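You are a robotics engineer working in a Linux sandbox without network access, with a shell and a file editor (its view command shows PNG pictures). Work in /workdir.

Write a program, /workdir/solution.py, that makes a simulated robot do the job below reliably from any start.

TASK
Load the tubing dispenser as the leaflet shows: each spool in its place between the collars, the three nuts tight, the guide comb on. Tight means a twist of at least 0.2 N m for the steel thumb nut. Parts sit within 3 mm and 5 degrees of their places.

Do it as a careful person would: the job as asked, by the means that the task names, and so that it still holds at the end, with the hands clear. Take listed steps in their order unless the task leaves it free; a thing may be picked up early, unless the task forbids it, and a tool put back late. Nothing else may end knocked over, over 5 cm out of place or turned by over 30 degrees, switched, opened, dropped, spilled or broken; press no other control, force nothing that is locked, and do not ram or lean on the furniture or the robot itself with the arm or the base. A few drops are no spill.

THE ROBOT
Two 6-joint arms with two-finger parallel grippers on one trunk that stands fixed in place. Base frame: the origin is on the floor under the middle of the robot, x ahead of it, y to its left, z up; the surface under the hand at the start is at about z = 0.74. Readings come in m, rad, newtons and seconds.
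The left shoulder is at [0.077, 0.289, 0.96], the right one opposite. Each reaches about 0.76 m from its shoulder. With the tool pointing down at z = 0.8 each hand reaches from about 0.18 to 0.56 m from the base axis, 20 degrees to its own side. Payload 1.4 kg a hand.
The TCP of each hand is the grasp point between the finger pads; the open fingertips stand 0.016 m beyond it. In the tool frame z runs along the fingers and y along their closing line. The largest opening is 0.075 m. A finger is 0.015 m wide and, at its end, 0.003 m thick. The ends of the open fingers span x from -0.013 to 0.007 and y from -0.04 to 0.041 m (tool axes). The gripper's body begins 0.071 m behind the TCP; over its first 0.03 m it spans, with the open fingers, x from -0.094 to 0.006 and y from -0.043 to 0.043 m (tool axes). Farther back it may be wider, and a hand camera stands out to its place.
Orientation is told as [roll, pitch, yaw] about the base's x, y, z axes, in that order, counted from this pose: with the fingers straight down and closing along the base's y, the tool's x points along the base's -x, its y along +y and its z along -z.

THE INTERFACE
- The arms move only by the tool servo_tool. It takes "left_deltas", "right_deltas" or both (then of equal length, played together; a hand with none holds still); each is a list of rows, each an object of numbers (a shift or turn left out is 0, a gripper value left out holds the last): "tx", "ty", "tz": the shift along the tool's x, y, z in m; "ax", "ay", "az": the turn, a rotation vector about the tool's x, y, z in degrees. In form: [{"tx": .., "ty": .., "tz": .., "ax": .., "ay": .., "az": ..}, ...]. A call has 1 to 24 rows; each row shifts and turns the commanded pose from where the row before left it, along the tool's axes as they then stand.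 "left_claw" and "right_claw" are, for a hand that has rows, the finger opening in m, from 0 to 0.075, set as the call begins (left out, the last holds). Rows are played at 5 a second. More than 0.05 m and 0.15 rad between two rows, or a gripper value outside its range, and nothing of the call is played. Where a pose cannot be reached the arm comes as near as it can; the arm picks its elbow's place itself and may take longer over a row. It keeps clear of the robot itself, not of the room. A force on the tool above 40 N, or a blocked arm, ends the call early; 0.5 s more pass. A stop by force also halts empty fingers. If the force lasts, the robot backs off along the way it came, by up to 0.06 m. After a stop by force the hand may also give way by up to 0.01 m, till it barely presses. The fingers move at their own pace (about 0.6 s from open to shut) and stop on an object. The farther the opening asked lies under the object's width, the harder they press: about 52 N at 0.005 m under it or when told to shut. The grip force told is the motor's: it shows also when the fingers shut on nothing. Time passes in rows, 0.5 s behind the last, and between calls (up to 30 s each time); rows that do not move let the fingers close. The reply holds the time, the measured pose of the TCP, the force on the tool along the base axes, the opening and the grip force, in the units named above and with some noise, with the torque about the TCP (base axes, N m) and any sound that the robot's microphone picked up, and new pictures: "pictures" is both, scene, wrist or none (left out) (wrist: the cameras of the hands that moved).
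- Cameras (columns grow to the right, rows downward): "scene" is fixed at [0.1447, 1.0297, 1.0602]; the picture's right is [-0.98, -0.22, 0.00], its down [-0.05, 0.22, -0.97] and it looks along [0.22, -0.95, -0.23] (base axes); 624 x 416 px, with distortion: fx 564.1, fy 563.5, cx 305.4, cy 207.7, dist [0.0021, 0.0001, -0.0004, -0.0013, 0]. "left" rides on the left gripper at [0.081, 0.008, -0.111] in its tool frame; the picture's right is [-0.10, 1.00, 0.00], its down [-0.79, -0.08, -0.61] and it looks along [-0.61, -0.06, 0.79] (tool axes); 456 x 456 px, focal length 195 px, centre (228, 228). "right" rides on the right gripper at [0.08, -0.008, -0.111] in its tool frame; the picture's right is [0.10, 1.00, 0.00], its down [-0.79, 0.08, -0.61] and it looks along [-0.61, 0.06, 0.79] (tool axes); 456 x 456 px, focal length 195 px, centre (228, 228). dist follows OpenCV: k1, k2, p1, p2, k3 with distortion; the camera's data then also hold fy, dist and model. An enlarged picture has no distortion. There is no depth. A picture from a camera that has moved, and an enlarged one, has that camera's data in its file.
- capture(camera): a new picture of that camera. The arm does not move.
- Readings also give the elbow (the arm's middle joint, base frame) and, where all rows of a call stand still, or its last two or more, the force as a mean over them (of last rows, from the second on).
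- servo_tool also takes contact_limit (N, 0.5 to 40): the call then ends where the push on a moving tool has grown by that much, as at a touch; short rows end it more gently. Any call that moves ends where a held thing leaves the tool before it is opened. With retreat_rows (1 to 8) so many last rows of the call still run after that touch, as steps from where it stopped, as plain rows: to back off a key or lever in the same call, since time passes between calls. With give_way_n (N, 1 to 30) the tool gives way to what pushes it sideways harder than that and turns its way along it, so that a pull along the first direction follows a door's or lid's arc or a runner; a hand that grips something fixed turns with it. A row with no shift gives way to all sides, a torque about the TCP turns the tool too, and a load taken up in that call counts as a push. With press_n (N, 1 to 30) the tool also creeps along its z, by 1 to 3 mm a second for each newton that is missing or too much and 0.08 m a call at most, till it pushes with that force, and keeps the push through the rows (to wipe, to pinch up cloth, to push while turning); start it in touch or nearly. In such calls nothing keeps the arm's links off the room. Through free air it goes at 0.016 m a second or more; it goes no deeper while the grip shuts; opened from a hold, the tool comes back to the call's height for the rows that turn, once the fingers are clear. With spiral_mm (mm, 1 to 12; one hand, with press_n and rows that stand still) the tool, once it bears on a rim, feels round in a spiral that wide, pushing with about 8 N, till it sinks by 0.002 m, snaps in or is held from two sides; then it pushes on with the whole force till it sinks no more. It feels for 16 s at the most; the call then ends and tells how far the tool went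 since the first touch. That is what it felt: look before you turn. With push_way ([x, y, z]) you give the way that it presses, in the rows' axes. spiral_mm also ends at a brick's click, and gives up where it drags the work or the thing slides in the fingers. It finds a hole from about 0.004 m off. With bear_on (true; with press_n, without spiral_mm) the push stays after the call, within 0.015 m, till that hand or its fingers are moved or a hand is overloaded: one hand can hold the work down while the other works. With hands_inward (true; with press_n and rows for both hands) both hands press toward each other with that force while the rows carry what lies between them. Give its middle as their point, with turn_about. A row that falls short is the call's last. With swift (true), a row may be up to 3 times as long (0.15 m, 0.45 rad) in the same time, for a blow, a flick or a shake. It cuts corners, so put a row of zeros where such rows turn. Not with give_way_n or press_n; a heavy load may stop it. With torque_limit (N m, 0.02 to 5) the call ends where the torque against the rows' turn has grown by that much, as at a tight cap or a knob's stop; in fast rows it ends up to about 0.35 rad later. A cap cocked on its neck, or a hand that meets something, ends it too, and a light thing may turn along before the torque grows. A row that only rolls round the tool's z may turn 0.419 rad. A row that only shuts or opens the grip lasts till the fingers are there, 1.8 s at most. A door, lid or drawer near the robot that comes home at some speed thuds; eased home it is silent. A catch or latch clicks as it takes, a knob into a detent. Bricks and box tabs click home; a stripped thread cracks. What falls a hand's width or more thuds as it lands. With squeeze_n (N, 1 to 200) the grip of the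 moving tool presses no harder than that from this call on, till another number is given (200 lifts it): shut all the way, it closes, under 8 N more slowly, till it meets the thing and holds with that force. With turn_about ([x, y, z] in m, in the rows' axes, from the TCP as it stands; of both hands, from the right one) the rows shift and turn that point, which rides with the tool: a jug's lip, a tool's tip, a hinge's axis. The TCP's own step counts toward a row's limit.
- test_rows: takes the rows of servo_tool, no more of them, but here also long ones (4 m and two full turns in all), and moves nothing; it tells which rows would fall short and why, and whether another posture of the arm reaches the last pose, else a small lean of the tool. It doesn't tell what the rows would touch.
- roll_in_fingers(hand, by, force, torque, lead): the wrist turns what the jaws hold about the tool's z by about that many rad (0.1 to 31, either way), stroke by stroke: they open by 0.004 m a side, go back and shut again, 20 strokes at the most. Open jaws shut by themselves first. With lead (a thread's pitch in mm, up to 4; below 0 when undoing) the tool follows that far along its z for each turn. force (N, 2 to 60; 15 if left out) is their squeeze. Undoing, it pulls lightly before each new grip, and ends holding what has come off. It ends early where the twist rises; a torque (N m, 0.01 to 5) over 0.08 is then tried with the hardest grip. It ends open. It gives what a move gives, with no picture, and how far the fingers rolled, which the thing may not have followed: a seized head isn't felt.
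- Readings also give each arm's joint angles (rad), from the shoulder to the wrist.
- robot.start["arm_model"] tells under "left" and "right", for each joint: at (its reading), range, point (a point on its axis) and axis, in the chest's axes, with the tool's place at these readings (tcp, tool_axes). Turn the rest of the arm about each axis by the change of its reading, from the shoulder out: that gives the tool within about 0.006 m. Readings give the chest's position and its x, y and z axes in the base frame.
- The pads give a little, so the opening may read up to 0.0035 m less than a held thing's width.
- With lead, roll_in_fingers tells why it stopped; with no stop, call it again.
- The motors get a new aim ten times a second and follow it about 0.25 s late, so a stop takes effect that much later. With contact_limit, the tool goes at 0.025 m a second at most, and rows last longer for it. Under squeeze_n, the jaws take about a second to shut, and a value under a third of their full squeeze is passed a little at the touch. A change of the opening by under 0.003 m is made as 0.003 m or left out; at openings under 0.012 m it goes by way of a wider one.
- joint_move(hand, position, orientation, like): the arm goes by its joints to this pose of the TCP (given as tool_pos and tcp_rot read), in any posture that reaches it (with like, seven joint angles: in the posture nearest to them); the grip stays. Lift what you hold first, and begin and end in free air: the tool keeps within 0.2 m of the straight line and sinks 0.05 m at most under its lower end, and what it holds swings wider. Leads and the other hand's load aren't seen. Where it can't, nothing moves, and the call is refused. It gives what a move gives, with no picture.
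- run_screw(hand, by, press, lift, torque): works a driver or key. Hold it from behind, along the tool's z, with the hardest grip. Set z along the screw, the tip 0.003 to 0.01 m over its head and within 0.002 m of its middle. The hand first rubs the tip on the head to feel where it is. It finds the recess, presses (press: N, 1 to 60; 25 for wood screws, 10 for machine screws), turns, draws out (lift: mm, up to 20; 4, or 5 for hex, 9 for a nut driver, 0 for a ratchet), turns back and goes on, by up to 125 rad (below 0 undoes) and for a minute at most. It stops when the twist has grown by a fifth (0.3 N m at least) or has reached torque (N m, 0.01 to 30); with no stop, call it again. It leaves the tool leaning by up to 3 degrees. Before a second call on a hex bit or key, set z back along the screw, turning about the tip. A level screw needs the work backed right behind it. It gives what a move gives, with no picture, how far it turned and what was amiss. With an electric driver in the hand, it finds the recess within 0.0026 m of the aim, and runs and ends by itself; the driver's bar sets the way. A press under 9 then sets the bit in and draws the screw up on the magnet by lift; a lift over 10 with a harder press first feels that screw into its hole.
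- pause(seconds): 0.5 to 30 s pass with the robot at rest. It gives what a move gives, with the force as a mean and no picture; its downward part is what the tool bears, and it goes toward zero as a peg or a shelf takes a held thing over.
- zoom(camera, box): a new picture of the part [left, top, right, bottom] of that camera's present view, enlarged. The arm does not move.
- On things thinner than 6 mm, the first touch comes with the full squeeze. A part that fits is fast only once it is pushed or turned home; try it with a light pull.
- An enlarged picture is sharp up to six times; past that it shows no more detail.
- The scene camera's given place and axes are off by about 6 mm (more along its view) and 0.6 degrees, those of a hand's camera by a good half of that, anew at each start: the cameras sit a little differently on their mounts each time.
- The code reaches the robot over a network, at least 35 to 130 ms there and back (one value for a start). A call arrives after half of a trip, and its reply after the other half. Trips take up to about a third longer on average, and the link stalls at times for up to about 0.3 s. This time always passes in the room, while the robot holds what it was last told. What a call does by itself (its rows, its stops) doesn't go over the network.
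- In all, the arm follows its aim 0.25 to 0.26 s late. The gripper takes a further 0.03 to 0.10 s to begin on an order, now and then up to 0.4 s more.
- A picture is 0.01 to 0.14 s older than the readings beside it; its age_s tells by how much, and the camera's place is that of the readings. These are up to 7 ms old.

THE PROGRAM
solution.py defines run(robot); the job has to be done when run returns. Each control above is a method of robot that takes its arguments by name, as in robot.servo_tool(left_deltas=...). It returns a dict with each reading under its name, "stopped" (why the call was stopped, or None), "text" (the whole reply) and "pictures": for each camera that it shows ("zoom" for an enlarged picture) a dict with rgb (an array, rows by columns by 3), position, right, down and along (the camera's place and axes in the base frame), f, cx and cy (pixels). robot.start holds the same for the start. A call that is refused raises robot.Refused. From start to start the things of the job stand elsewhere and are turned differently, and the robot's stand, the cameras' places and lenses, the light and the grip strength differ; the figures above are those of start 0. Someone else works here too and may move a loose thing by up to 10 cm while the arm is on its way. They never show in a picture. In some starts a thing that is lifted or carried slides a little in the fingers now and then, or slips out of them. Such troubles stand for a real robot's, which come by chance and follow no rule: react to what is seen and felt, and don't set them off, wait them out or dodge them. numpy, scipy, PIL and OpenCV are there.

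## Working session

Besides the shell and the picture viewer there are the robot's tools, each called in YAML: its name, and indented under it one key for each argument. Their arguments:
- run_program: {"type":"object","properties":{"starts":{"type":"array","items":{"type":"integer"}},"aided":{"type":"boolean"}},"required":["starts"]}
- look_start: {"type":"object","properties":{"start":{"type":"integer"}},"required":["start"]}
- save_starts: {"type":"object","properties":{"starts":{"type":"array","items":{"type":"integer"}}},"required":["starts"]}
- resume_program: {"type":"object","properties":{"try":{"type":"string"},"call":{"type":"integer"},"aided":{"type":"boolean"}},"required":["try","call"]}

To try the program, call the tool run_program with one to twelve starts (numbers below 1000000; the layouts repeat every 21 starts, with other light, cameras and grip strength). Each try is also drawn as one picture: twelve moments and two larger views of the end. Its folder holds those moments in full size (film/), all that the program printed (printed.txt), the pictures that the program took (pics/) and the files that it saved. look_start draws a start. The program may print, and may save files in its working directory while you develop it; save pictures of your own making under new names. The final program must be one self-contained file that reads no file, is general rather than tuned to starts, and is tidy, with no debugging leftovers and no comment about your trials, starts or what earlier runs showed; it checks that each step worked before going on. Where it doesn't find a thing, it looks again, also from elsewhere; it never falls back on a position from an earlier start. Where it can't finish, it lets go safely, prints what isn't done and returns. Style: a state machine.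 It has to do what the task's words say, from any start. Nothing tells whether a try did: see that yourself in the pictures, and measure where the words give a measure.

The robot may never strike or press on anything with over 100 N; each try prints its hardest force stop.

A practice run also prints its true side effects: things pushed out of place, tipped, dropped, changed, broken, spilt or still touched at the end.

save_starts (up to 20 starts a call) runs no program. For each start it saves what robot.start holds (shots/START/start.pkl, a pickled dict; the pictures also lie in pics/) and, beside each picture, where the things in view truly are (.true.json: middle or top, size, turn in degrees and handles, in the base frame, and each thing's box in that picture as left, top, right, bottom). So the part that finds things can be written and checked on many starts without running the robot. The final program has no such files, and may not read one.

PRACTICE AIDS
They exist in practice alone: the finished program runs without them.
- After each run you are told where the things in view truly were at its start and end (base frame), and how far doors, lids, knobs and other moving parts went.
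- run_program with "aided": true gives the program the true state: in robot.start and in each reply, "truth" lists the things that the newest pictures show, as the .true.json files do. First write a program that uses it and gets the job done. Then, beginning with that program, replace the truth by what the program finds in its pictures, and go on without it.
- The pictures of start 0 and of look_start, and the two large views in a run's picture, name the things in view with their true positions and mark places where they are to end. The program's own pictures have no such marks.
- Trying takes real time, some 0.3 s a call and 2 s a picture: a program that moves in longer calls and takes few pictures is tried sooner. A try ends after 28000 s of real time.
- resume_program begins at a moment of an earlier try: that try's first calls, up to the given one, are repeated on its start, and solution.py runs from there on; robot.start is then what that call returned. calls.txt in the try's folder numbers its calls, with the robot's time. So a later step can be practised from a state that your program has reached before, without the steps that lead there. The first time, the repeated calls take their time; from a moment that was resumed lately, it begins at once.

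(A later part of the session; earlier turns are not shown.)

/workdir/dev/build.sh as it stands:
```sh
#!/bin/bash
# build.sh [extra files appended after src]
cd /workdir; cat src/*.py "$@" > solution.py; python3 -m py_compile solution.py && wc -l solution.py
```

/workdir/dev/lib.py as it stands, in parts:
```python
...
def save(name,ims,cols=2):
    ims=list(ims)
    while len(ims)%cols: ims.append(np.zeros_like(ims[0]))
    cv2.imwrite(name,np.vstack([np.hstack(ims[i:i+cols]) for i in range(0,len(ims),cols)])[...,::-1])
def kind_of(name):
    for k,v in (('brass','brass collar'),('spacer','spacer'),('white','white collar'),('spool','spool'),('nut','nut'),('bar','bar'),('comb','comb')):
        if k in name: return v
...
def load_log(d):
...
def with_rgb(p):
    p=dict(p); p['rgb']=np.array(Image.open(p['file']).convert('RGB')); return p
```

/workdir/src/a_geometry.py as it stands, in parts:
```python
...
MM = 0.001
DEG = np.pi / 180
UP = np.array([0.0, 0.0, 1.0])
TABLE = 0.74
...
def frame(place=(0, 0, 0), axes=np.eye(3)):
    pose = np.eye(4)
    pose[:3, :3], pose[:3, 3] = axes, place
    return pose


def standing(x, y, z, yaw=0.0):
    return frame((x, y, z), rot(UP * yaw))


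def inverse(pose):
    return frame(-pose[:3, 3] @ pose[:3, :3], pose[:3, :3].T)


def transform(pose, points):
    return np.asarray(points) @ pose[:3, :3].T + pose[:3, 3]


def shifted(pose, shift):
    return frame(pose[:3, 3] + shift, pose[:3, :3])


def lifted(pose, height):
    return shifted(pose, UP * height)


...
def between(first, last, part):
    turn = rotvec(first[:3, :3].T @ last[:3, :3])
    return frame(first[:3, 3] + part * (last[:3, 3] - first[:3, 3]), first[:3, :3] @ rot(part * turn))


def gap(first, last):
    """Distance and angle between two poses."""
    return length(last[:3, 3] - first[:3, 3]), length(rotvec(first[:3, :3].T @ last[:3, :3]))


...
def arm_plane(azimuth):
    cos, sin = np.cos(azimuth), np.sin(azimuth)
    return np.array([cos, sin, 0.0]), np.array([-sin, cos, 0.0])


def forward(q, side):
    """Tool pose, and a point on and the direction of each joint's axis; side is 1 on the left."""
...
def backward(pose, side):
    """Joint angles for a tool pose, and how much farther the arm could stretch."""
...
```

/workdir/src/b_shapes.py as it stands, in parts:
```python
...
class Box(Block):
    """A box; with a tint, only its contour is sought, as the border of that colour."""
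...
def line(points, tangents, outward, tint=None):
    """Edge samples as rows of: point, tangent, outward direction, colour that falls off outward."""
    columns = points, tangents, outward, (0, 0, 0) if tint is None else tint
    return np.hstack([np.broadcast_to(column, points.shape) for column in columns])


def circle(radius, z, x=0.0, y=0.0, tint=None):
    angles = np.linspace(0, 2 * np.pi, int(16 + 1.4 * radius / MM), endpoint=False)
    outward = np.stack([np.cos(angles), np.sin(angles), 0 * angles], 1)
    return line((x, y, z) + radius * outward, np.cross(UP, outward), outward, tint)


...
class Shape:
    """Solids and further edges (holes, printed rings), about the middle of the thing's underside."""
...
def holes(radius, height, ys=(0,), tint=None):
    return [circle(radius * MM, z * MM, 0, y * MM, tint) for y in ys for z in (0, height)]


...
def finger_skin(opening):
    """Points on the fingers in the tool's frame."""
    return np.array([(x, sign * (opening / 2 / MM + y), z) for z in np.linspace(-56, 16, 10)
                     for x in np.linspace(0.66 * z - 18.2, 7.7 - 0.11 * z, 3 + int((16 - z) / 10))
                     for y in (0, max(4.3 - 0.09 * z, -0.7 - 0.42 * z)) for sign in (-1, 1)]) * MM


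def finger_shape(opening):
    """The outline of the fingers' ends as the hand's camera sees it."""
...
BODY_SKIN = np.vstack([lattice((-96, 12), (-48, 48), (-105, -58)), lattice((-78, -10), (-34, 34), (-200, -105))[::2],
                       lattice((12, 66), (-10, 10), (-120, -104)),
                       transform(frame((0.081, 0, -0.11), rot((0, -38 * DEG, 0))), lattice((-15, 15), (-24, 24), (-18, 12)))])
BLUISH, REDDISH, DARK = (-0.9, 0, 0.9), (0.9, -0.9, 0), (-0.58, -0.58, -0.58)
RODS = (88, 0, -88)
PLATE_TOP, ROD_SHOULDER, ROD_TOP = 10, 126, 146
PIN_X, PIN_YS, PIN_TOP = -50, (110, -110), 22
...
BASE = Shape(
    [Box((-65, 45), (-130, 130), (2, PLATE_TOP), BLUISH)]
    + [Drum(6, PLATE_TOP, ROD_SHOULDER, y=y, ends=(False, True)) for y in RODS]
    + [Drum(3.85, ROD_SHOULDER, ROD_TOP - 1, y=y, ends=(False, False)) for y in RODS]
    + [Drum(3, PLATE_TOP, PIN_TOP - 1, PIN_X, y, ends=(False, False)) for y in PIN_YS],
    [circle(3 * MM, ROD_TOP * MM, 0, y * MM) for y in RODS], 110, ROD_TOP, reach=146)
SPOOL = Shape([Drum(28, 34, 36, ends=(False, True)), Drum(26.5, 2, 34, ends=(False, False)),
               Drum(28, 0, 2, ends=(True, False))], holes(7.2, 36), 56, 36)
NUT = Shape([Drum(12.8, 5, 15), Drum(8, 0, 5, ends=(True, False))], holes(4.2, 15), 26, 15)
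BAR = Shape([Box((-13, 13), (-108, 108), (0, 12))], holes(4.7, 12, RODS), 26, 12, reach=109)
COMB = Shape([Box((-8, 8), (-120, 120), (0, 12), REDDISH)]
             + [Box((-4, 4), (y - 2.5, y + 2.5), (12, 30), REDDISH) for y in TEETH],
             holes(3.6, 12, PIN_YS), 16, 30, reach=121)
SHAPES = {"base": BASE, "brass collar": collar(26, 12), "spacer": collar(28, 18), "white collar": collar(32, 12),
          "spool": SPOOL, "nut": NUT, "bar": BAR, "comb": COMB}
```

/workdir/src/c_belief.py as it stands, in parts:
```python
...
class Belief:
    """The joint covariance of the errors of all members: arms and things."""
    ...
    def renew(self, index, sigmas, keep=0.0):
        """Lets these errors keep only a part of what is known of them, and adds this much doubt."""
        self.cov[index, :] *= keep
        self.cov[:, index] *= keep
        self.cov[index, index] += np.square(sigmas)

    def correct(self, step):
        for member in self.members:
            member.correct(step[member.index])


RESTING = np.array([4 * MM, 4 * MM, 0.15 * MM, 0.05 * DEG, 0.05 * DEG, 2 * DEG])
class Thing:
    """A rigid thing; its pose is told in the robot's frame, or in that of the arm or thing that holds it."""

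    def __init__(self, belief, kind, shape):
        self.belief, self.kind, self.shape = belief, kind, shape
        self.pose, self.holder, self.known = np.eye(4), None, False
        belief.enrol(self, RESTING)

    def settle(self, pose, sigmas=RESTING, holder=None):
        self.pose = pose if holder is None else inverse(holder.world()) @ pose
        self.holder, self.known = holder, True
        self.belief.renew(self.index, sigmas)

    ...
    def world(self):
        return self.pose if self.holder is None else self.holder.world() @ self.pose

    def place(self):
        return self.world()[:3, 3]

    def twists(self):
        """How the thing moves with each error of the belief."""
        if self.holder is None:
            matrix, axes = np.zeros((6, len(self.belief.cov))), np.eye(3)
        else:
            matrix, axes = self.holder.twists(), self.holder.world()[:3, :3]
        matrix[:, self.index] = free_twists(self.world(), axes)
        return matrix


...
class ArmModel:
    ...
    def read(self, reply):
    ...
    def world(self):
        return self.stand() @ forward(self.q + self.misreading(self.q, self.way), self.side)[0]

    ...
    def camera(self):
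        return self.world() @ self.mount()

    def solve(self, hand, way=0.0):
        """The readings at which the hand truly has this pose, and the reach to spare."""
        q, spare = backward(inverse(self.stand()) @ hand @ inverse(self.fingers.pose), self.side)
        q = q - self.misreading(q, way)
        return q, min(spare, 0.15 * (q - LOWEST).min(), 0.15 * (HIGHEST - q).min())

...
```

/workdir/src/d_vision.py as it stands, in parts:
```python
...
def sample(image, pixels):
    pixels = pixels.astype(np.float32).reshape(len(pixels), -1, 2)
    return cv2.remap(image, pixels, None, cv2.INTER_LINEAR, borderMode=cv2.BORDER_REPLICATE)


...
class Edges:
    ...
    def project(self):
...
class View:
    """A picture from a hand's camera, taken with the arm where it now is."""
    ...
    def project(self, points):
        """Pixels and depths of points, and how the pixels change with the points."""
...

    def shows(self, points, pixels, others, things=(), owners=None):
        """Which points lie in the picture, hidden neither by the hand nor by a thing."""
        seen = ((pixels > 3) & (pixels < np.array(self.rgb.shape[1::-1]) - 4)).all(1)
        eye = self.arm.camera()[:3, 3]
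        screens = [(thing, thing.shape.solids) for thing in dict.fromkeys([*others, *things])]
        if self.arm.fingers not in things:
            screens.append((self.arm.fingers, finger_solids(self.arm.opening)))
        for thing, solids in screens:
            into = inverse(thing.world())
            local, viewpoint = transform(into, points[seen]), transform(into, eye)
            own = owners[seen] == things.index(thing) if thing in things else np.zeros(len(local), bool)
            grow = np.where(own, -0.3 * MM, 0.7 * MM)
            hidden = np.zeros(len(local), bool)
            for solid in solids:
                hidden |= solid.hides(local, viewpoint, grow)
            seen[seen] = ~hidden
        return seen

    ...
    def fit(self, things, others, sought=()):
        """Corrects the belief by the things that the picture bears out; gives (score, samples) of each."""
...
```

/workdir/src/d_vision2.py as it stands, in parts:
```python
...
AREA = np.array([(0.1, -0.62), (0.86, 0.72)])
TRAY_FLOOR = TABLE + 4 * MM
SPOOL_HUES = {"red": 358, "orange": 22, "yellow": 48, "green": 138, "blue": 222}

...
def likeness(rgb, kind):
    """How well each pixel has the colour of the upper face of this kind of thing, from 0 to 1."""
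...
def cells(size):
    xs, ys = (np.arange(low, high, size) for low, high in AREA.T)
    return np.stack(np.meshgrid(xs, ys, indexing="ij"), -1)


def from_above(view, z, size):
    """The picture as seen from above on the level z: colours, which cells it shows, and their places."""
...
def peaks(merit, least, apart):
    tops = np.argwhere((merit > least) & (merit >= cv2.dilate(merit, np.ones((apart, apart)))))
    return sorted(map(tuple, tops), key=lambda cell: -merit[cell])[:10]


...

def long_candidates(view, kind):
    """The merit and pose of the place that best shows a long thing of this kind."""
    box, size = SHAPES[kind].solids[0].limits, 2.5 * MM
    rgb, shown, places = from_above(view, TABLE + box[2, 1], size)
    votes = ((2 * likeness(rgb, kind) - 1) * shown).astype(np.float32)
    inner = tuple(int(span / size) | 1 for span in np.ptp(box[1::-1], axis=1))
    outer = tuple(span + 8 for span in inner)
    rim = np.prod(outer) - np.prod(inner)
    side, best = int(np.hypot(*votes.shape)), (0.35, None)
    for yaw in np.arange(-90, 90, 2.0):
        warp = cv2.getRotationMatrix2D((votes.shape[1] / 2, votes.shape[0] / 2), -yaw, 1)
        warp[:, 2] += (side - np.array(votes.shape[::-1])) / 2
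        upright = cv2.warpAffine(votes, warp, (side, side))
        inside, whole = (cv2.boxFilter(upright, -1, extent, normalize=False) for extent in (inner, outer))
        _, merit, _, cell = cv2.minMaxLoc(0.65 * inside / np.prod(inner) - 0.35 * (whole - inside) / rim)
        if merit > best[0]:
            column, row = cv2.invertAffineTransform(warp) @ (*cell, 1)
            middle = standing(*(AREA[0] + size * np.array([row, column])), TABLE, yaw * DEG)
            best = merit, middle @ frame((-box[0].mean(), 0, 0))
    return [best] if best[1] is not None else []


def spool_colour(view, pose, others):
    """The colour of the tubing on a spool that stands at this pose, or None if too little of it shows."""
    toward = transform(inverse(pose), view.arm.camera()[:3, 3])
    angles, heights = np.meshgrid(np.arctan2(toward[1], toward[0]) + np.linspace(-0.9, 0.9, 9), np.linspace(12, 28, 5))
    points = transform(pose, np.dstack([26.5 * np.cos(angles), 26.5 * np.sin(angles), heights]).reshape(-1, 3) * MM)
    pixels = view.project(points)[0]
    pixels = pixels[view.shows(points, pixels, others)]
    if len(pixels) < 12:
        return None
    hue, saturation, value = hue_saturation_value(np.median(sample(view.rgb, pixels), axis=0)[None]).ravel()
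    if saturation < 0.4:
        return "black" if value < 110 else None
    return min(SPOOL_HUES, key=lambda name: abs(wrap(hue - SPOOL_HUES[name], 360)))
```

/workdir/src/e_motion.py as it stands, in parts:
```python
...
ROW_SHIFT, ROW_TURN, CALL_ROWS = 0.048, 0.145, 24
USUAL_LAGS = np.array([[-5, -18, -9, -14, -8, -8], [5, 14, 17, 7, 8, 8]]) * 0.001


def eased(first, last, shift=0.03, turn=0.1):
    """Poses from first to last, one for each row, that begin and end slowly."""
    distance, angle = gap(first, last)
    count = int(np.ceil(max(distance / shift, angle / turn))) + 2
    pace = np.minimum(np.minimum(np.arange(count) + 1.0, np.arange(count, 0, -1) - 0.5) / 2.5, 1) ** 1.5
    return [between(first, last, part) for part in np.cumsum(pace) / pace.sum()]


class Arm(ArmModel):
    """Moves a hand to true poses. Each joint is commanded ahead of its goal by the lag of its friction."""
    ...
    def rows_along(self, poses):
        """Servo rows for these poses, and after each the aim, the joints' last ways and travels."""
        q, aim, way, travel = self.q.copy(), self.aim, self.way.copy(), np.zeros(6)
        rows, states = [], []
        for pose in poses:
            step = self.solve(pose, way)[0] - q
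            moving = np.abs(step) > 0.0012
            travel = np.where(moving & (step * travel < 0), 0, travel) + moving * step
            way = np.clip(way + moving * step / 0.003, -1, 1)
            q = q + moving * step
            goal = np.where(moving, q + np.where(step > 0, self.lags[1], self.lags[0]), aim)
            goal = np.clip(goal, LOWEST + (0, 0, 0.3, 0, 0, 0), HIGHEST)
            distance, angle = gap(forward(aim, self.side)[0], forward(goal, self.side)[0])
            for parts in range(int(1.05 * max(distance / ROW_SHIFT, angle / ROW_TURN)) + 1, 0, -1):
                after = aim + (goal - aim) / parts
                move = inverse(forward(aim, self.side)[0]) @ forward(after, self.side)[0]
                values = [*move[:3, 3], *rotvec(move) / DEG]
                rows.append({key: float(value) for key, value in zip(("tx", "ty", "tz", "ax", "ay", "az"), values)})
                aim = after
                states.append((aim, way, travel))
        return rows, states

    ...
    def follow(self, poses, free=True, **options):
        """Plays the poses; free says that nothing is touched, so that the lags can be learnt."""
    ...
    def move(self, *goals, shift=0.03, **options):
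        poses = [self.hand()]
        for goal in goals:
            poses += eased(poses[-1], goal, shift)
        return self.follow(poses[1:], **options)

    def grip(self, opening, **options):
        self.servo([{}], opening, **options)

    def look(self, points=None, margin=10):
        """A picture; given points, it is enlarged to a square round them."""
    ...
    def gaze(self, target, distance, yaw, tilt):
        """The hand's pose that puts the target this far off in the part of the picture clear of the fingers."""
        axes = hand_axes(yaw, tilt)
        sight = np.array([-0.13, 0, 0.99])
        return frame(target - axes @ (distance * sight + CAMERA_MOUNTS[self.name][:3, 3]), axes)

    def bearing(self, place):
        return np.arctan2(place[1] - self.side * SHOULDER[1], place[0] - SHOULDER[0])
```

```bash
cd /workdir && python3 - <<'E'
def sub(path, old, new, count=1):
    s=open(path).read(); assert old in s, (path, old); open(path,'w').write(s.replace(old,new,count))
sub('src/c_belief.py','''    def __init__(self, belief, kind, shape):
        self.belief, self.kind, self.shape = belief, kind, shape
''','''    def __init__(self, belief, kind, shape, colour=None):
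        self.belief, self.kind, self.shape, self.colour = belief, kind, shape, colour
''')
sub('src/c_belief.py','''    def correct(self, step):
        self.pose = frame(''','''    def doubt(self, sigmas):
        self.belief.renew(self.index, sigmas, keep=1.0)

    def correct(self, step):
        self.pose = frame(''')
sub('src/c_belief.py','''    def twists(self):
        """How the thing''','''    def skin(self):
        return transform(self.world(), self.shape.skin)

    def distance(self, points):
        local = transform(inverse(self.world()), points)
        return min(solid.distance(local).min() for solid in self.shape.solids)

    def twists(self):
        """How the thing''')
# several long candidates
s=open('src/d_vision2.py').read()
a=s.index('def long_candidates'); b=s.index('def spool_colour')
s=s[:a]+'''def long_candidates(view, kind):
    """Merits and poses of places that show a long thing of this kind."""
    box, size = SHAPES[kind].solids[0].limits, 2.5 * MM
    rgb, shown, _ = from_above(view, TABLE + box[2, 1], size)
    votes = ((2 * likeness(rgb, kind) - 1) * shown).astype(np.float32)
    inner = tuple(int(span / size) | 1 for span in np.ptp(box[1::-1], axis=1))
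    outer = tuple(span + 8 for span in inner)
    side, found, distinct = int(np.hypot(*votes.shape)), [], []
    for yaw in np.arange(-90, 90, 2.0):
        warp = cv2.getRotationMatrix2D((votes.shape[1] / 2, votes.shape[0] / 2), -yaw, 1)
        warp[:, 2] += (side - np.array(votes.shape[::-1])) / 2
        upright = cv2.warpAffine(votes, warp, (side, side))
        inside, whole = (cv2.boxFilter(upright, -1, extent, normalize=False) for extent in (inner, outer))
        merit = 0.65 * inside / np.prod(inner) - 0.35 * (whole - inside) / (np.prod(outer) - np.prod(inner))
        for cell in peaks(merit, 0.4, 15):
            column, row = cv2.invertAffineTransform(warp) @ (*cell[::-1], 1)
            middle = standing(*(AREA[0] + size * np.array([row, column])), TABLE, yaw * DEG)
            found.append((merit[cell], middle @ frame((-box[0].mean(), 0, 0))))
    for merit, pose in sorted(found, key=lambda each: -each[0]):
        if all(gap(pose, other)[0] > 0.05 for _, other in distinct):
            distinct.append((merit, pose))
    return distinct[:3]


def bare_table(view):
    """For each cell of the table, whether the view shows it empty."""
    rgb, shown, _ = from_above(view, TABLE, TABLE_CELL)
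    return (likeness(rgb, "table") > 0.5) & shown


def floor_under(view, pose, shape):
    """The level of what a round thing stands on: the table or a tray."""
    around = transform(pose, circle(shape.reach + 5 * MM, 0)[:, :3])
    bare = likeness(sample(view.rgb, view.project(around)[0]), "table")
    return TABLE if bare.mean() > 0.35 else TRAY_FLOOR


'''+s[b:]
s=s.replace('TRAY_FLOOR = TABLE + 4 * MM\n','TRAY_FLOOR, TRAY_RIM, TABLE_CELL = TABLE + 4 * MM, TABLE + 10 * MM, 5 * MM\n')
open('src/d_vision2.py','w').write(s)
sub('src/e_motion.py','moving = np.abs(step) > 0.0012','moving = np.abs(step) > 0.0005')
sub('src/e_motion.py','''    def grip(self''','''    def reach(self, goal, within=0.6 * MM, **options):
        """Corrects the hand's pose till it is this near the goal; gives the miss that is left."""
        for _ in range(5):
            if self.miss(goal) < within or not self.follow([goal], **options):
                break
        return self.miss(goal)

    def miss(self, goal):
        distance, angle = gap(self.hand(), goal)
        return np.hypot(distance, 0.05 * angle)

    def route(self, *stops):
        """Poses on a way through these stops on which the joints turn evenly."""
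        poses = []
        for first, last in zip(stops, stops[1:]):
            start, end = (backward(pose, self.side)[0] for pose in (first, last))
            poses += [forward(start + part * (end - start), self.side)[0] for part in paces(first, last, 0.036)]
        return poses

    def grip(self''')
sub('src/e_motion.py','''def eased(first, last, shift=0.03, turn=0.1):
    """Poses from first to last, one for each row, that begin and end slowly."""
''','''def paces(first, last, shift, turn=0.1):
    """For each row, the part of the way from first to last that is done; it begins and ends slowly."""
''')
sub('src/e_motion.py','''    return [between(first, last, part) for part in np.cumsum(pace) / pace.sum()]''','''    return np.cumsum(pace) / pace.sum()''')
sub('src/e_motion.py','''            poses += eased(poses[-1], goal, shift)''','''            poses += [between(poses[-1], goal, part) for part in paces(poses[-1], goal, shift)]''')
E
cat > src/f_bench.py <<'E'
# ---------------------------------------------------------------- the bench: seeing things and keeping clear of them

class Trouble(Exception):
    """A step went wrong; the state machine decides how to go on."""


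ROD_SPOOLS = ("black", "red", "blue"), ("yellow", "green", "orange")
LAYERS = [("brass collar", 10, [None] * 3), ("spool", 22, ROD_SPOOLS[0]), ("spacer", 58, [None] * 3),
          ("spool", 76, ROD_SPOOLS[1]), ("white collar", 112, [None] * 3)]
STEPS = ([(kind, colour, np.array([0, y, z]) * MM) for kind, z, colours in LAYERS for colour, y in zip(colours, RODS)]
         + [("bar", None, np.array([0, 0, ROD_SHOULDER]) * MM)]
         + [("nut", None, np.array([0, y, ROD_SHOULDER + 12]) * MM) for y in RODS]
         + [("comb", None, np.array([PIN_X, 0, PLATE_TOP]) * MM)])
LOOKOUTS = [(0.36, 0.12, -20, 10), (0.47, 0.06, -30, 22), (0.56, 0.33, 0, 24), (0.36, 0.33, 0, 10),
            (0.26, 0.08, -40, 0), (0.6, 0.12, -20, 32), (0.64, 0.33, 0, 34), (0.45, 0.5, 25, 20)]
GOOD_SCORE = 0.42
SAFE_HEIGHT = TABLE + (ROD_TOP + 50) * MM


class Bench:
    """Both arms and all things."""

    def __init__(self, robot):
        self.belief = Belief()
        self.arms = [Arm(robot, self.belief, name) for name in ("right", "left")]
        self.base = Thing(self.belief, "base", BASE)
        self.parts = [Thing(self.belief, kind, SHAPES[kind], colour) for kind, colour, _ in STEPS]
        self.bare = np.zeros(cells(TABLE_CELL).shape[:2], bool)
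        for arm in self.arms:
            View(arm, robot.start["pictures"][arm.name]).fit([arm.fingers], [], [arm.fingers])

    def known(self):
        return [thing for thing in (self.base, *self.parts) if thing.known]

    def missing(self):
        return [thing for thing in (self.base, *self.parts) if not thing.known]

    def observe(self, view, *sought):
        """Corrects the belief by a view; loose things that it doesn't bear out count as missing."""
        things = [thing for thing in self.known() if view.frames(thing.skin())]
        scores = dict.fromkeys(sought, (0.0, 0)) | view.fit(things, self.known(), sought)
        for thing, (score, count) in scores.items():
            if thing.holder is None and count > 40 and score < 0.2:
                thing.known = False
        return scores

    def confirm(self, arm, *things, around=0.0):
        """Whether an enlarged picture shows the first of these things about where it should be."""
        points = np.vstack([thing.skin() for thing in things])
        view = arm.look(np.vstack([points + around * offset for offset in (*np.eye(3)[:2], *-np.eye(3)[:2])]))
        score, count = self.observe(view, *things)[things[0]]
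        if things[0].colour and spool_colour(view, things[0].world(), self.known()) not in (None, things[0].colour):
            return False
        return score > GOOD_SCORE and count > 15

    def discover(self, view):
        """Takes up the missing things that a view shows."""
        self.observe(view, *[self.base] * self.base.known)
        self.bare |= bare_table(view)
        found = [(merit + (kind == "base"), kind, pose) for kind in {thing.kind for thing in self.missing()}
                 for merit, pose in (round_candidates if SHAPES[kind].round else long_candidates)(view, kind)]
        for merit, kind, pose in sorted(found, key=lambda each: -each[0]):
            shape = SHAPES[kind]
            core = transform(pose, 0.6 * shape.skin)
            if merit < 0.45 or any(thing.distance(core) < 0 for thing in self.known()):
                continue
            colour = spool_colour(view, pose, self.known()) if kind == "spool" else None
            thing = next((thing for thing in self.missing() if (thing.kind, thing.colour) == (kind, colour)), None)
            if thing is not None:
                if shape.round:
                    pose = along_sight(view, pose, floor_under(view, pose, shape))
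                thing.settle(pose, RESTING * (3, 3, 1, 1, 1, 1))
                score, count = view.fit([thing], self.known(), [thing])[thing]
                thing.known = score > GOOD_SCORE and count > (25 if shape.round else 100)

    def lookout(self, arm, number):
        x, y, yaw, tilt = LOOKOUTS[number]
        return arm.gaze(np.array([x, arm.side * y, TABLE]), 0.35, arm.side * yaw * DEG, tilt * DEG)

    def park(self, arm):
        if gap(arm.hand(), self.lookout(arm, 3))[0] > 0.05:
            self.travel(arm, self.lookout(arm, 3))

    def turn_to(self, arm):
        """Gets the other arm out of this one's way."""
        self.park(self.arms[arm is self.arms[0]])

    def clearance(self, arm, hand, opening, load=None, ignored=()):
        """How far the hand, with what it carries at the pose load, stays from everything."""
        body = transform(hand, BODY_SKIN)
        points = np.vstack([body, transform(hand, finger_skin(opening))] + ([] if load is None else [load]))
        least = min(body[:, 2].min() - TABLE, 0.03)
        for thing in self.known():
            if thing not in ignored and thing.holder not in self.arms:
                near = points[np.linalg.norm(points[:, :2] - thing.place()[:2], axis=1) < thing.shape.reach + least]
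                least = min(least, thing.distance(near)) if len(near) else least
        return least

    def travel(self, arm, goal):
        """Takes the hand and its load to goal by the shortest of a few ways that is clear."""
        start = arm.hand()
        load = next((transform(inverse(start), part.skin()) for part in self.parts if part.holder is arm), None)
        held = [part for part in self.parts if part.holder is arm]

        def room(hand):
            return self.clearance(arm, hand, arm.opening, None if load is None else transform(hand, load), held)

        def slack(poses):
            stops = [start, *poses]
            fine = poses + [between(first, last, 0.5) for first, last in zip(stops, poses)]
            return min(min(room(hand) - min(0.018, *(free - 2 * MM + 0.25 * gap(hand, end)[0] for end, free in ends)),
                           hand[2, 3] - min(start[2, 3], goal[2, 3]) + 0.015) for hand in fine)

        ends = [(start, room(start)), (goal, room(goal))]
        up, down = arm.raised(start), arm.raised(goal)
        ways = [[], [arm.raised(between(start, goal, 0.5))], [up], [down], [up, down], [up, self.lookout(arm, 0), down]]
        for way in ways:
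            poses = arm.route(start, *way, goal)
            if slack(poses) > 0:
                if not arm.follow(poses):
                    raise Trouble("the arm was stopped on its way")
                return
        raise Trouble("no clear way for the arm")


E
python3 - <<'E'
def sub(path, old, new, count=1):
    s=open(path).read(); assert old in s, (path, old); open(path,'w').write(s.replace(old,new,count))
sub('/workdir/src/d_vision.py','''    def shows(self''','''    def frames(self, points):
        """Whether a fair part of these points lies in the picture."""
        pixels = self.project(points)[0]
        return ((pixels > 0) & (pixels < self.rgb.shape[1::-1])).all(1).mean() > 0.08

    def shows(self''')
sub('/workdir/src/d_vision2.py','''def spool_colour''','''def along_sight(view, pose, level):
    """The pose on this level that looks the same in the view."""
    sight = pose[:3, 3] - view.arm.camera()[:3, 3]
    return shifted(pose, sight * (level - pose[2, 3]) / sight[2])


def spool_colour''')
sub('/workdir/src/e_motion.py','''    def grip(self''','''    def raised(self, hand):
        """A pose over this one at a height that clears the rods, drawn in as far as the reach asks."""
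        hand = lifted(hand, max(SAFE_HEIGHT - hand[2, 3], 0.02))
        inward = -arm_plane(self.bearing(hand[:3, 3]))[0]
        return next((pose for back in np.arange(0, 0.2, 0.01) for pose in [shifted(hand, back * inward)]
                     if self.solve(pose)[1] > 8 * MM), hand)

    def grip(self''')
sub('/workdir/src/e_motion.py','''USUAL_LAGS =''','''SAFE_HEIGHT = TABLE + (ROD_TOP + 50) * MM
USUAL_LAGS =''')
sub('/workdir/src/f_bench.py','SAFE_HEIGHT = TABLE + (ROD_TOP + 50) * MM\n','')
E
cat > dev/t3.py <<'E'
# offline: discover() on recorded surveys; saves the benches for planner tests
import sys; sys.path.insert(0,'/workdir/dev')
from lib import *
class Fake:
    def __init__(s,st): s.start=dict(st); s.start['pictures']={k:with_rgb(p) for k,p in st['pictures'].items()}
def bench_of(d,verbose=True):
    log,notes=load_log(d); b=Bench(Fake(log[0][2])); arms={a.name:a for a in b.arms}
    for i,h,q,way in notes:
        a=arms[h]; a.read(log[i-1][2]); a.way=way; v=View(a,with_rgb(log[i][2]['pictures'][h])); t0=time.time()
        before=set(b.known()); b.discover(v); after=set(b.known())
        if verbose: print(' ',h[0],'+%d'%len(after-before),['-'+t.kind for t in before-after] or '','%.1fs'%(time.time()-t0),end=';')
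    return b,log
if __name__=='__main__':
  for d in sys.argv[1:]:
    b,log=bench_of(d)
    print('\n',d,'missing',[(t.kind,t.colour) for t in b.missing()])
    T={}
    for n,kw,r in log:
        for t in (r.get('truth') or []) if isinstance(r,dict) else []: T[(t['name'],tuple(t['centre']))]=t
    T=list(T.values()); out=[]
    for p in b.parts:
        if not p.known: continue
        t=min(T,key=lambda t:np.linalg.norm(np.array(t['centre'][:2])-p.place()[:2])); e=np.linalg.norm(np.array(t['centre'][:2])-p.place()[:2])
        ok=kind_of(t['name'])==p.kind and (p.colour is None or p.colour in t['name']) and e<0.03
        if not ok or abs(p.place()[2]-(.744 if p.shape.round else .74))>.001: out.append((p.kind,p.colour,p.place().round(3).tolist()))
    print('  unmatched',out)
E
python3 dev/t3.py runs/009_start16 runs/010_start* 2>&1 | cut -c1-330
```

```text
  r +15  3.7s;Traceback (most recent call last):
  File "/workdir/dev/t3.py", line 15, in <module>
    b,log=bench_of(d)
          ~~~~~~~~^^^
  File "/workdir/dev/t3.py", line 10, in bench_of
    before=set(b.known()); b.discover(v); after=set(b.known())
                           ~~~~~~~~~~^^^
  File "/workdir/src/f_bench.py", line 57, in discover
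    self.observe(view, *[self.base] * self.base.known)
                        ~~~~~~~~~~~~^~~~~~~~~~~~~~~~~
TypeError: can't multiply sequence by non-int of type 'numpy.bool'
```

```bash
cd /workdir && sed -i 's/self.observe(view, \*\[self.base\] \* self.base.known)/self.observe(view, *self.known()[:1])/' src/f_bench.py && python3 dev/t3.py runs/009_start16 runs/010_start* 2>&1 | cut -c1-330
```

```text
  r +15  3.6s;  r +1  1.1s;  r +3  1.3s;  r +0  0.9s;  r +0  1.0s;  l +1  1.1s;  l +0  0.8s;  l +0  0.8s;  l +0  0.7s;  l +0  0.9s;
 runs/009_start16 missing [('comb', None)]
  unmatched [('nut', None, [0.631, -0.243, 0.744]), ('nut', None, [0.659, -0.299, 0.744]), ('nut', None, [0.603, -0.187, 0.744])]
  r +11  3.4s;  r +3  1.3s;  r +0  1.1s;  r +0  1.0s;  r +0  1.1s;  l +3  1.3s;  l +0  0.9s;  l +0  0.9s;  l +0  0.8s;  l +2  1.1s;
 runs/010_start0 missing [('spool', 'green'), ('comb', None)]
  unmatched [('nut', None, [0.472, -0.148, 0.744]), ('nut', None, [0.477, -0.21, 0.744]), ('nut', None, [0.482, -0.273, 0.744])]
  r +13  3.2s;  r +4  1.5s;  r +0  0.9s;  r +0  0.9s;  r +0  0.9s;  l +0  1.1s;  l +0  0.9s;  l +0  0.9s;  l +2  1.1s;  l +0 ['-nut'] 1.4s;
 runs/010_start19 missing [('spool', 'green'), ('nut', None), ('comb', None)]
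  unmatched [('spool', 'black', [0.418, 0.559, 0.744]), ('nut', None, [0.634, -0.129, 0.744]), ('nut', None, [0.639, -0.192, 0.744])]
  r +15  4.0s;  r +2  1.8s;  r +1  1.2s;  r +0  1.1s;  r +0  1.3s;  l +1  1.2s;  l +0  1.0s;  l +0  1.3s;  l +0  0.9s;  l +0 ['-nut'] 1.3s;
 runs/010_start2 missing [('spool', 'green'), ('nut', None), ('comb', None)]
  unmatched [('spool', 'black', [0.43, 0.357, 0.744]), ('nut', None, [0.565, -0.375, 0.744])]
  r +15  3.4s;  r +2  0.9s;  r +0  0.7s;  r +0  0.7s;  r +3  1.2s;  l +0  0.7s;  l +0  0.4s;  l +0  0.4s;  l +0  0.3s;  l +0  0.6s;
 runs/010_start4 missing [('spool', 'green')]
  unmatched [('spool', 'black', [0.336, 0.385, 0.744]), ('white collar', None, [0.46, -0.389, 0.744]), ('nut', None, [0.528, -0.268, 0.744]), ('nut', None, [0.522, -0.392, 0.744]), ('nut', None, [0.525, -0.33, 0.744]), ('comb', None, [0.283, -0.006, 0.74])]
  r +12  3.6s;  r +4  1.5s;  r +0  1.4s;  r +0  1.2s;  r +2  1.7s;  l +0  2.0s;  l +0  1.1s;  l +0  1.0s;  l +0  0.8s;  l +1  0.9s;
 runs/010_start7 missing [('spool', 'green'), ('comb', None)]
  unmatched [('nut', None, [0.557, -0.273, 0.744]), ('nut', None, [0.557, -0.335, 0.744]), ('nut', None, [0.557, -0.398, 0.744])]
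  r +17  3.3s;  r +2  1.2s;  r +0  0.9s;  r +0  0.7s;  r +1  0.8s;  l +0  1.0s;  l +0  0.8s;  l +0  0.7s;  l +0  0.7s;  l +1  0.8s;
 runs/010_start8 missing []
  unmatched [('bar', None, [0.442, 0.276, 0.74]), ('nut', None, [0.558, -0.229, 0.744]), ('nut', None, [0.576, -0.289, 0.744]), ('nut', None, [0.594, -0.348, 0.744]), ('comb', None, [0.356, 0.09, 0.74])]
```

```bash
cd /workdir && cat > dev/x_close.py <<'E'
@recorded
def run(robot):
    b=Bench(robot); right,left=b.arms
    for a in b.arms: b.park(a)
    for a in b.arms:
        for n in range(4):
            b.travel(a,b.lookout(a,n)); v=a.look(); b.discover(v)
            if n==0: comb=long_candidates(v,'comb')
    print([(t.kind,t.colour) for t in b.missing()])
    def shots(a,pose,shape,views,parts):
        for yaw,tilt,dist in views:
            g=a.gaze(pose[:3,3]+UP*0.01,dist,yaw*DEG,tilt*DEG)
            if a.solve(g)[1]<0.003 or b.clearance(a,g,0.075)<0.01: print('skip',yaw,tilt,dist); continue
            b.travel(a,g); v=a.look(); b.observe(v,b.base)
            for pts in parts:
                a.look(transform(pose,pts)); robot.notes.append((len(robot.log)-1,a.camera(),pose,b.base.world()))
    c=comb[0][1]; S=COMB.skin
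    shots(left,c,COMB,[(-10,0,0.24),(-50,15,0.22)],[S,S[S[:,1]>0.04],S[abs(S[:,1])<0.03]])
    bar=[t for t in b.parts if t.kind=='bar'][0]; S=BAR.skin
    shots(left,bar.world(),BAR,[(-20,0,0.24)],[S[S[:,1]>0.06]])
    sp=[t for t in b.known() if t.kind=='spool'][0]
    shots(left,sp.world(),SPOOL,[(0,0,0.22)],[SPOOL.skin])
    b.park(left)
    nut=[t for t in b.known() if t.kind=='nut'][0]
    shots(right,nut.world(),NUT,[(0,15,0.2),(0,40,0.18)],[NUT.skin])
    w=[t for t in b.known() if t.kind=='white collar'][0]
    shots(right,w.world(),NUT,[(0,10,0.2)],[w.shape.skin])
E
dev/build.sh dev/rec.py dev/x_close.py
```

```text
1130 solution.py
```

run_program:
  starts: [13]
  aided: true

```text
start 13: the program ran to its end; ended at 52 s after 41 calls; force stops 0; side effects: none; picture: runs/011_start13/film.png
truly, at the start (base frame, m): brass foot collar middle [0.398, -0.138, 0.75], turned -103.0 degrees; brass foot collar middle [0.384, -0.198, 0.75], turned -103.0 degrees; brass foot collar middle [0.371, -0.259, 0.75], turned -103.0 degrees; black tubing spool middle [0.463, 0.379, 0.762], turned -25.0 degrees; red tubing spool middle [0.368, 0.299, 0.762], turned 175.0 degrees; blue tubing spool middle [0.551, 0.372, 0.762], turned 15.0 degrees; black spacer middle [0.459, -0.151, 0.753], turned -103.0 degrees; black spacer middle [0.445, -0.212, 0.753], turned -103.0 degrees; black spacer middle [0.431, -0.272, 0.753], turned -103.0 degrees; yellow tubing spool middle [0.543, 0.284, 0.762], turned -105.0 degrees; green tubing spool middle [0.376, 0.387, 0.762], turned -65.0 degrees; orange tubing spool middle [0.456, 0.292, 0.762], turned -145.0 degrees; white brake collar middle [0.519, -0.165, 0.75], turned -103.0 degrees; white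 brake collar middle [0.505, -0.226, 0.75], turned -103.0 degrees; white brake collar middle [0.492, -0.286, 0.75], turned -103.0 degrees; top bar middle [0.372, 0.067, 0.746], turned -88.0 degrees
truly, at the end (base frame, m): brass foot collar middle [0.398, -0.138, 0.75], turned -103.0 degrees; brass foot collar middle [0.384, -0.198, 0.75], turned -103.0 degrees; brass foot collar middle [0.371, -0.259, 0.75], turned -103.0 degrees; black tubing spool middle [0.463, 0.379, 0.762], turned -25.0 degrees; red tubing spool middle [0.368, 0.299, 0.762], turned 175.0 degrees; blue tubing spool middle [0.551, 0.372, 0.762], turned 15.0 degrees; black spacer middle [0.459, -0.151, 0.753], turned -103.0 degrees; black spacer middle [0.445, -0.212, 0.753], turned -103.0 degrees; black spacer middle [0.431, -0.272, 0.753], turned -103.0 degrees; yellow tubing spool middle [0.543, 0.284, 0.762], turned -105.0 degrees; green tubing spool middle [0.376, 0.387, 0.762], turned -65.0 degrees; orange tubing spool middle [0.456, 0.292, 0.762], turned -145.0 degrees; white brake collar middle [0.519, -0.165, 0.75], turned -103.0 degrees; white brake collar middle [0.505, -0.226, 0.75], turned -103.0 degrees; white brake collar middle [0.492, -0.286, 0.75], turned -103.0 degrees; top bar middle [0.372, 0.067, 0.746], turned -88.0 degrees
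[('comb', None)]
skip 0 0 0.22
calls 42 real 45 s
```

```bash
cd /workdir && python3 - <<'E'
import sys; sys.path.insert(0,'/workdir/dev')
from lib import *
log,notes=load_log('runs/011_start13')
ims=[cv2.resize(with_rgb(log[n[0]][2]['pictures']['zoom'])['rgb'],(456,456)) for n in notes]
print(len(ims),[ (log[n[0]][2]['pictures']['zoom']['f']) for n in notes], with_rgb(log[notes[0][0]][2]['pictures']['zoom'])['rgb'].shape)
save('tmp/a.png',ims,4)
E
```

```text
10 [321.7, 817.5, 1142.4, 350.8, 618.8, 1024.2, 1073.6, 1172.5, 1172.5, 1172.5] (456, 456, 3)
```

View /workdir/tmp/a.png

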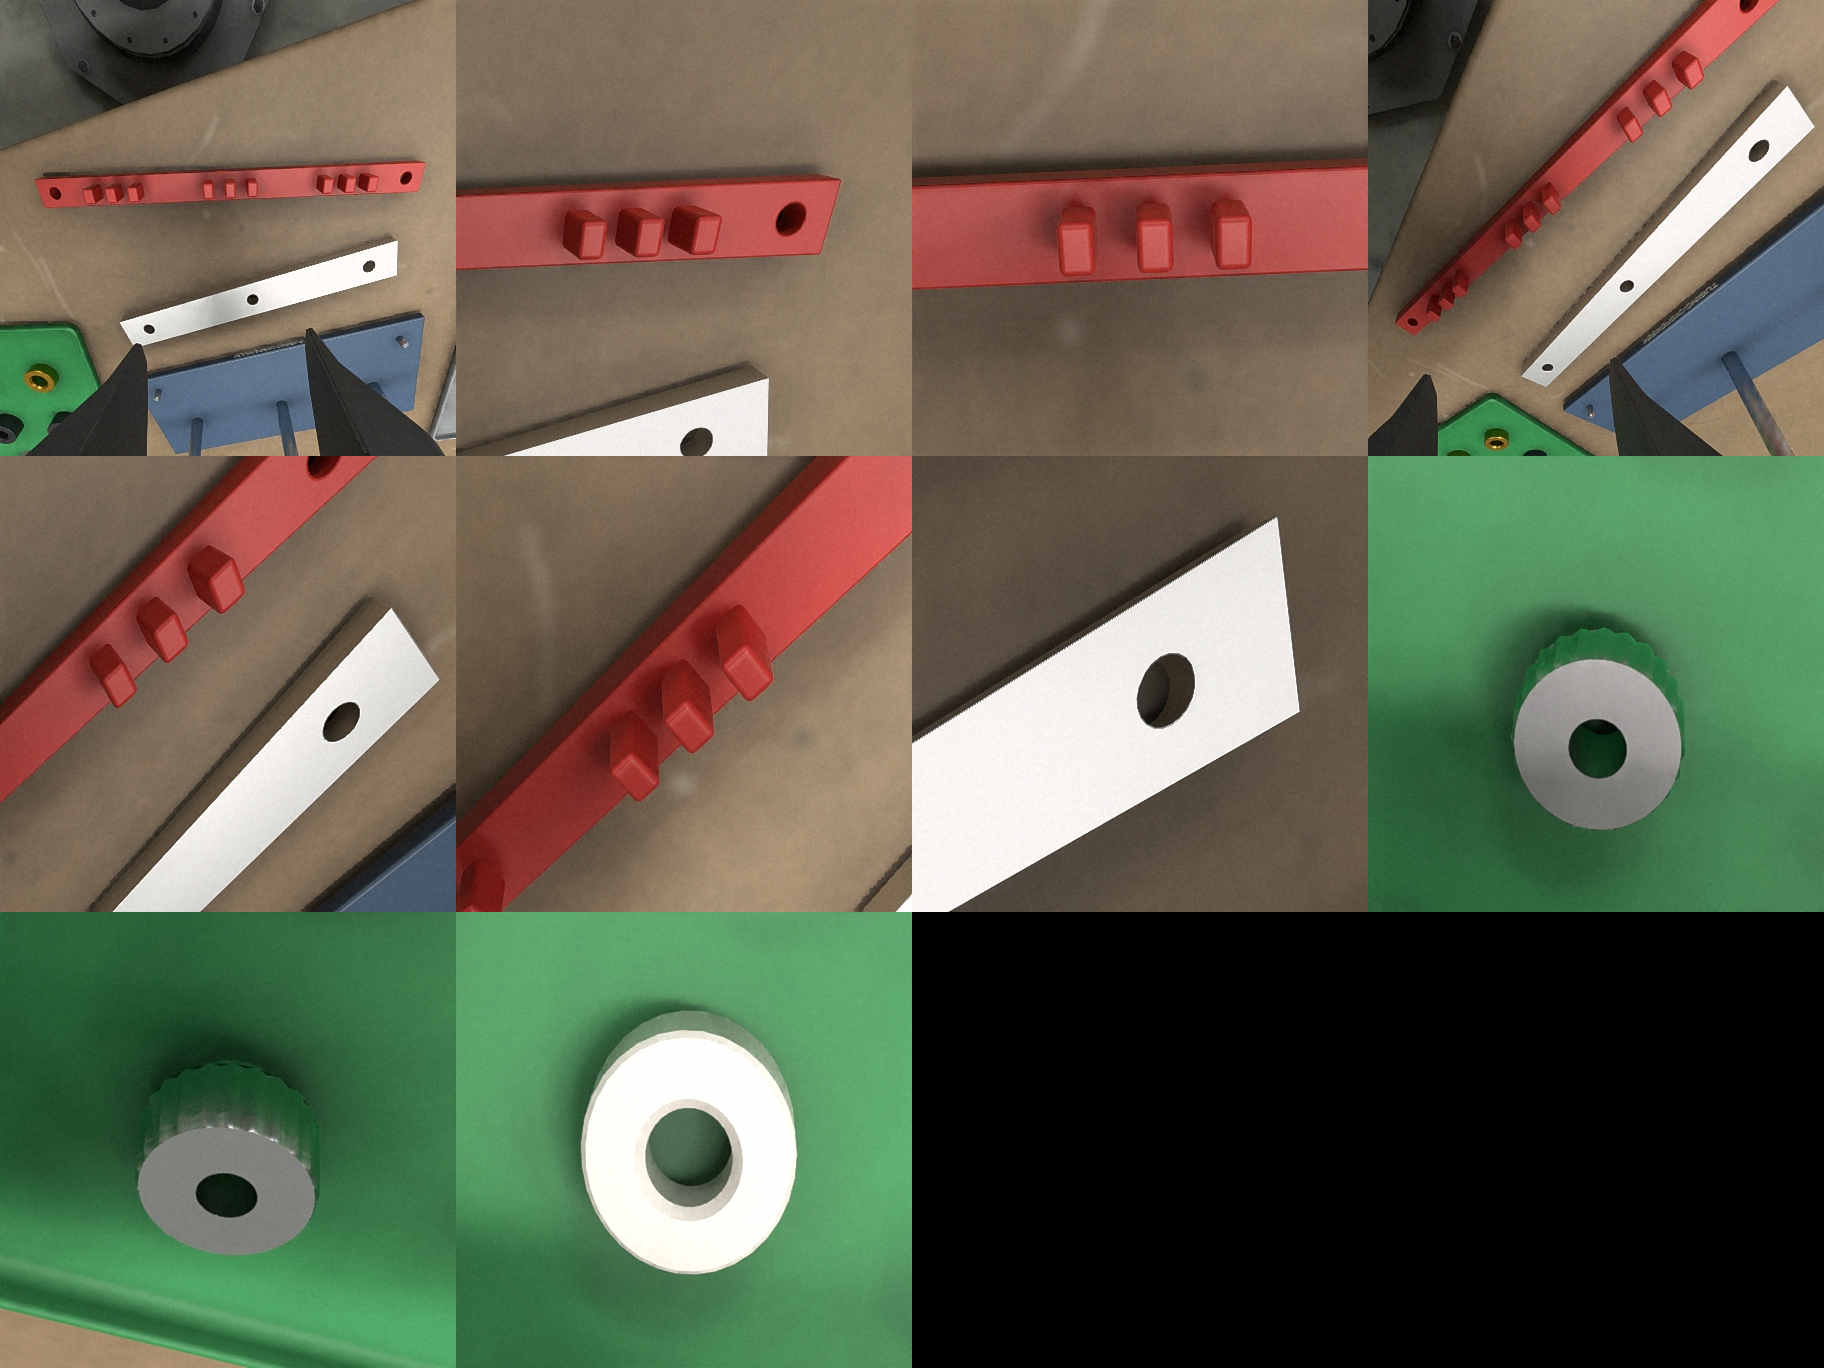

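```bash
cd /workdir && cat > dev/meas.py <<'E'
import sys; sys.path.insert(0,'/workdir/dev')
from lib import *
class Cam:
    """free camera"""
    def __init__(s,B,cam): s.belief=B; s.cam=cam; s.opening=0.075; s.fingers=Thing(B,'f',finger_shape(.075)); s.fingers.pose=frame((0,0,5))
    def camera(s): return s.cam
    def twists(s,of_camera=False): return np.zeros((6,len(s.belief.cov)))
def fitted(pic,cam,shape,pose,sig=(4*MM,4*MM,.5*MM,.1*DEG,.1*DEG,2*DEG)):
    B=Belief(); c=Cam(B,cam); t=Thing(B,'x',shape); t.settle(pose,np.array(sig)); v=View(c,pic); sc=v.fit([t],[],[t]); return v,t,sc[t]
def rect(v,pose,z,xs,ys,res=0.1):
    X,Y=np.meshgrid(np.arange(*xs,res),np.arange(*ys,res),indexing='ij')
    P=transform(pose,np.dstack([X,Y,np.full_like(X,z)]).reshape(-1,3)*MM)
    return sample(v.rgb,v.project(P)[0].reshape(*X.shape,2))
E
python3 - <<'E'
import sys; sys.path.insert(0,'/workdir/dev')
from meas import *
log,notes=load_log('runs/011_start13')
pics=[with_rgb(log[n[0]][2]['pictures']['zoom']) for n in notes]
body=Shape([Box((-8,8),(-120,120),(0,12),REDDISH)],holes(3.4,12,PIN_YS),16,12,reach=121)
out=[]
for i in (0,3):
    v,t,sc=fitted(pics[i],notes[i][1],body,notes[i][2],(8*MM,8*MM,1*MM,.2*DEG,.2*DEG,3*DEG)); print(sc,t.place())
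    for j in (i+1,i+2):
        w=View(v.arm,pics[j])
        for z in (12,30):
            if i==3 and z==12: continue
            im=rect(w,t.world(),z,(-12,12),(-25,125),0.1).copy()
            for y in range(-20,125,5): cv2.line(im,((y+25)*10,0),((y+25)*10,12 if y%10 else 25),(255,255,0),1)
            for y in range(-20,125,10): cv2.putText(im,str(y),((y+25)*10-8,40),0,0.4,(255,255,0))
            for x in (-8,-4,0,4,8): cv2.line(im,(0,(x+12)*10),(1500,(x+12)*10),(0,255,255),1) if abs(x)==8 or z==30 and x else None
            out.append(im)
save('tmp/a.png',out,1)
E
```

```text
(np.float64(0.75), np.int64(140)) [0.29 0.07 0.74]
(np.float64(0.7817520232026463), np.int64(114)) [0.29 0.07 0.74]
```

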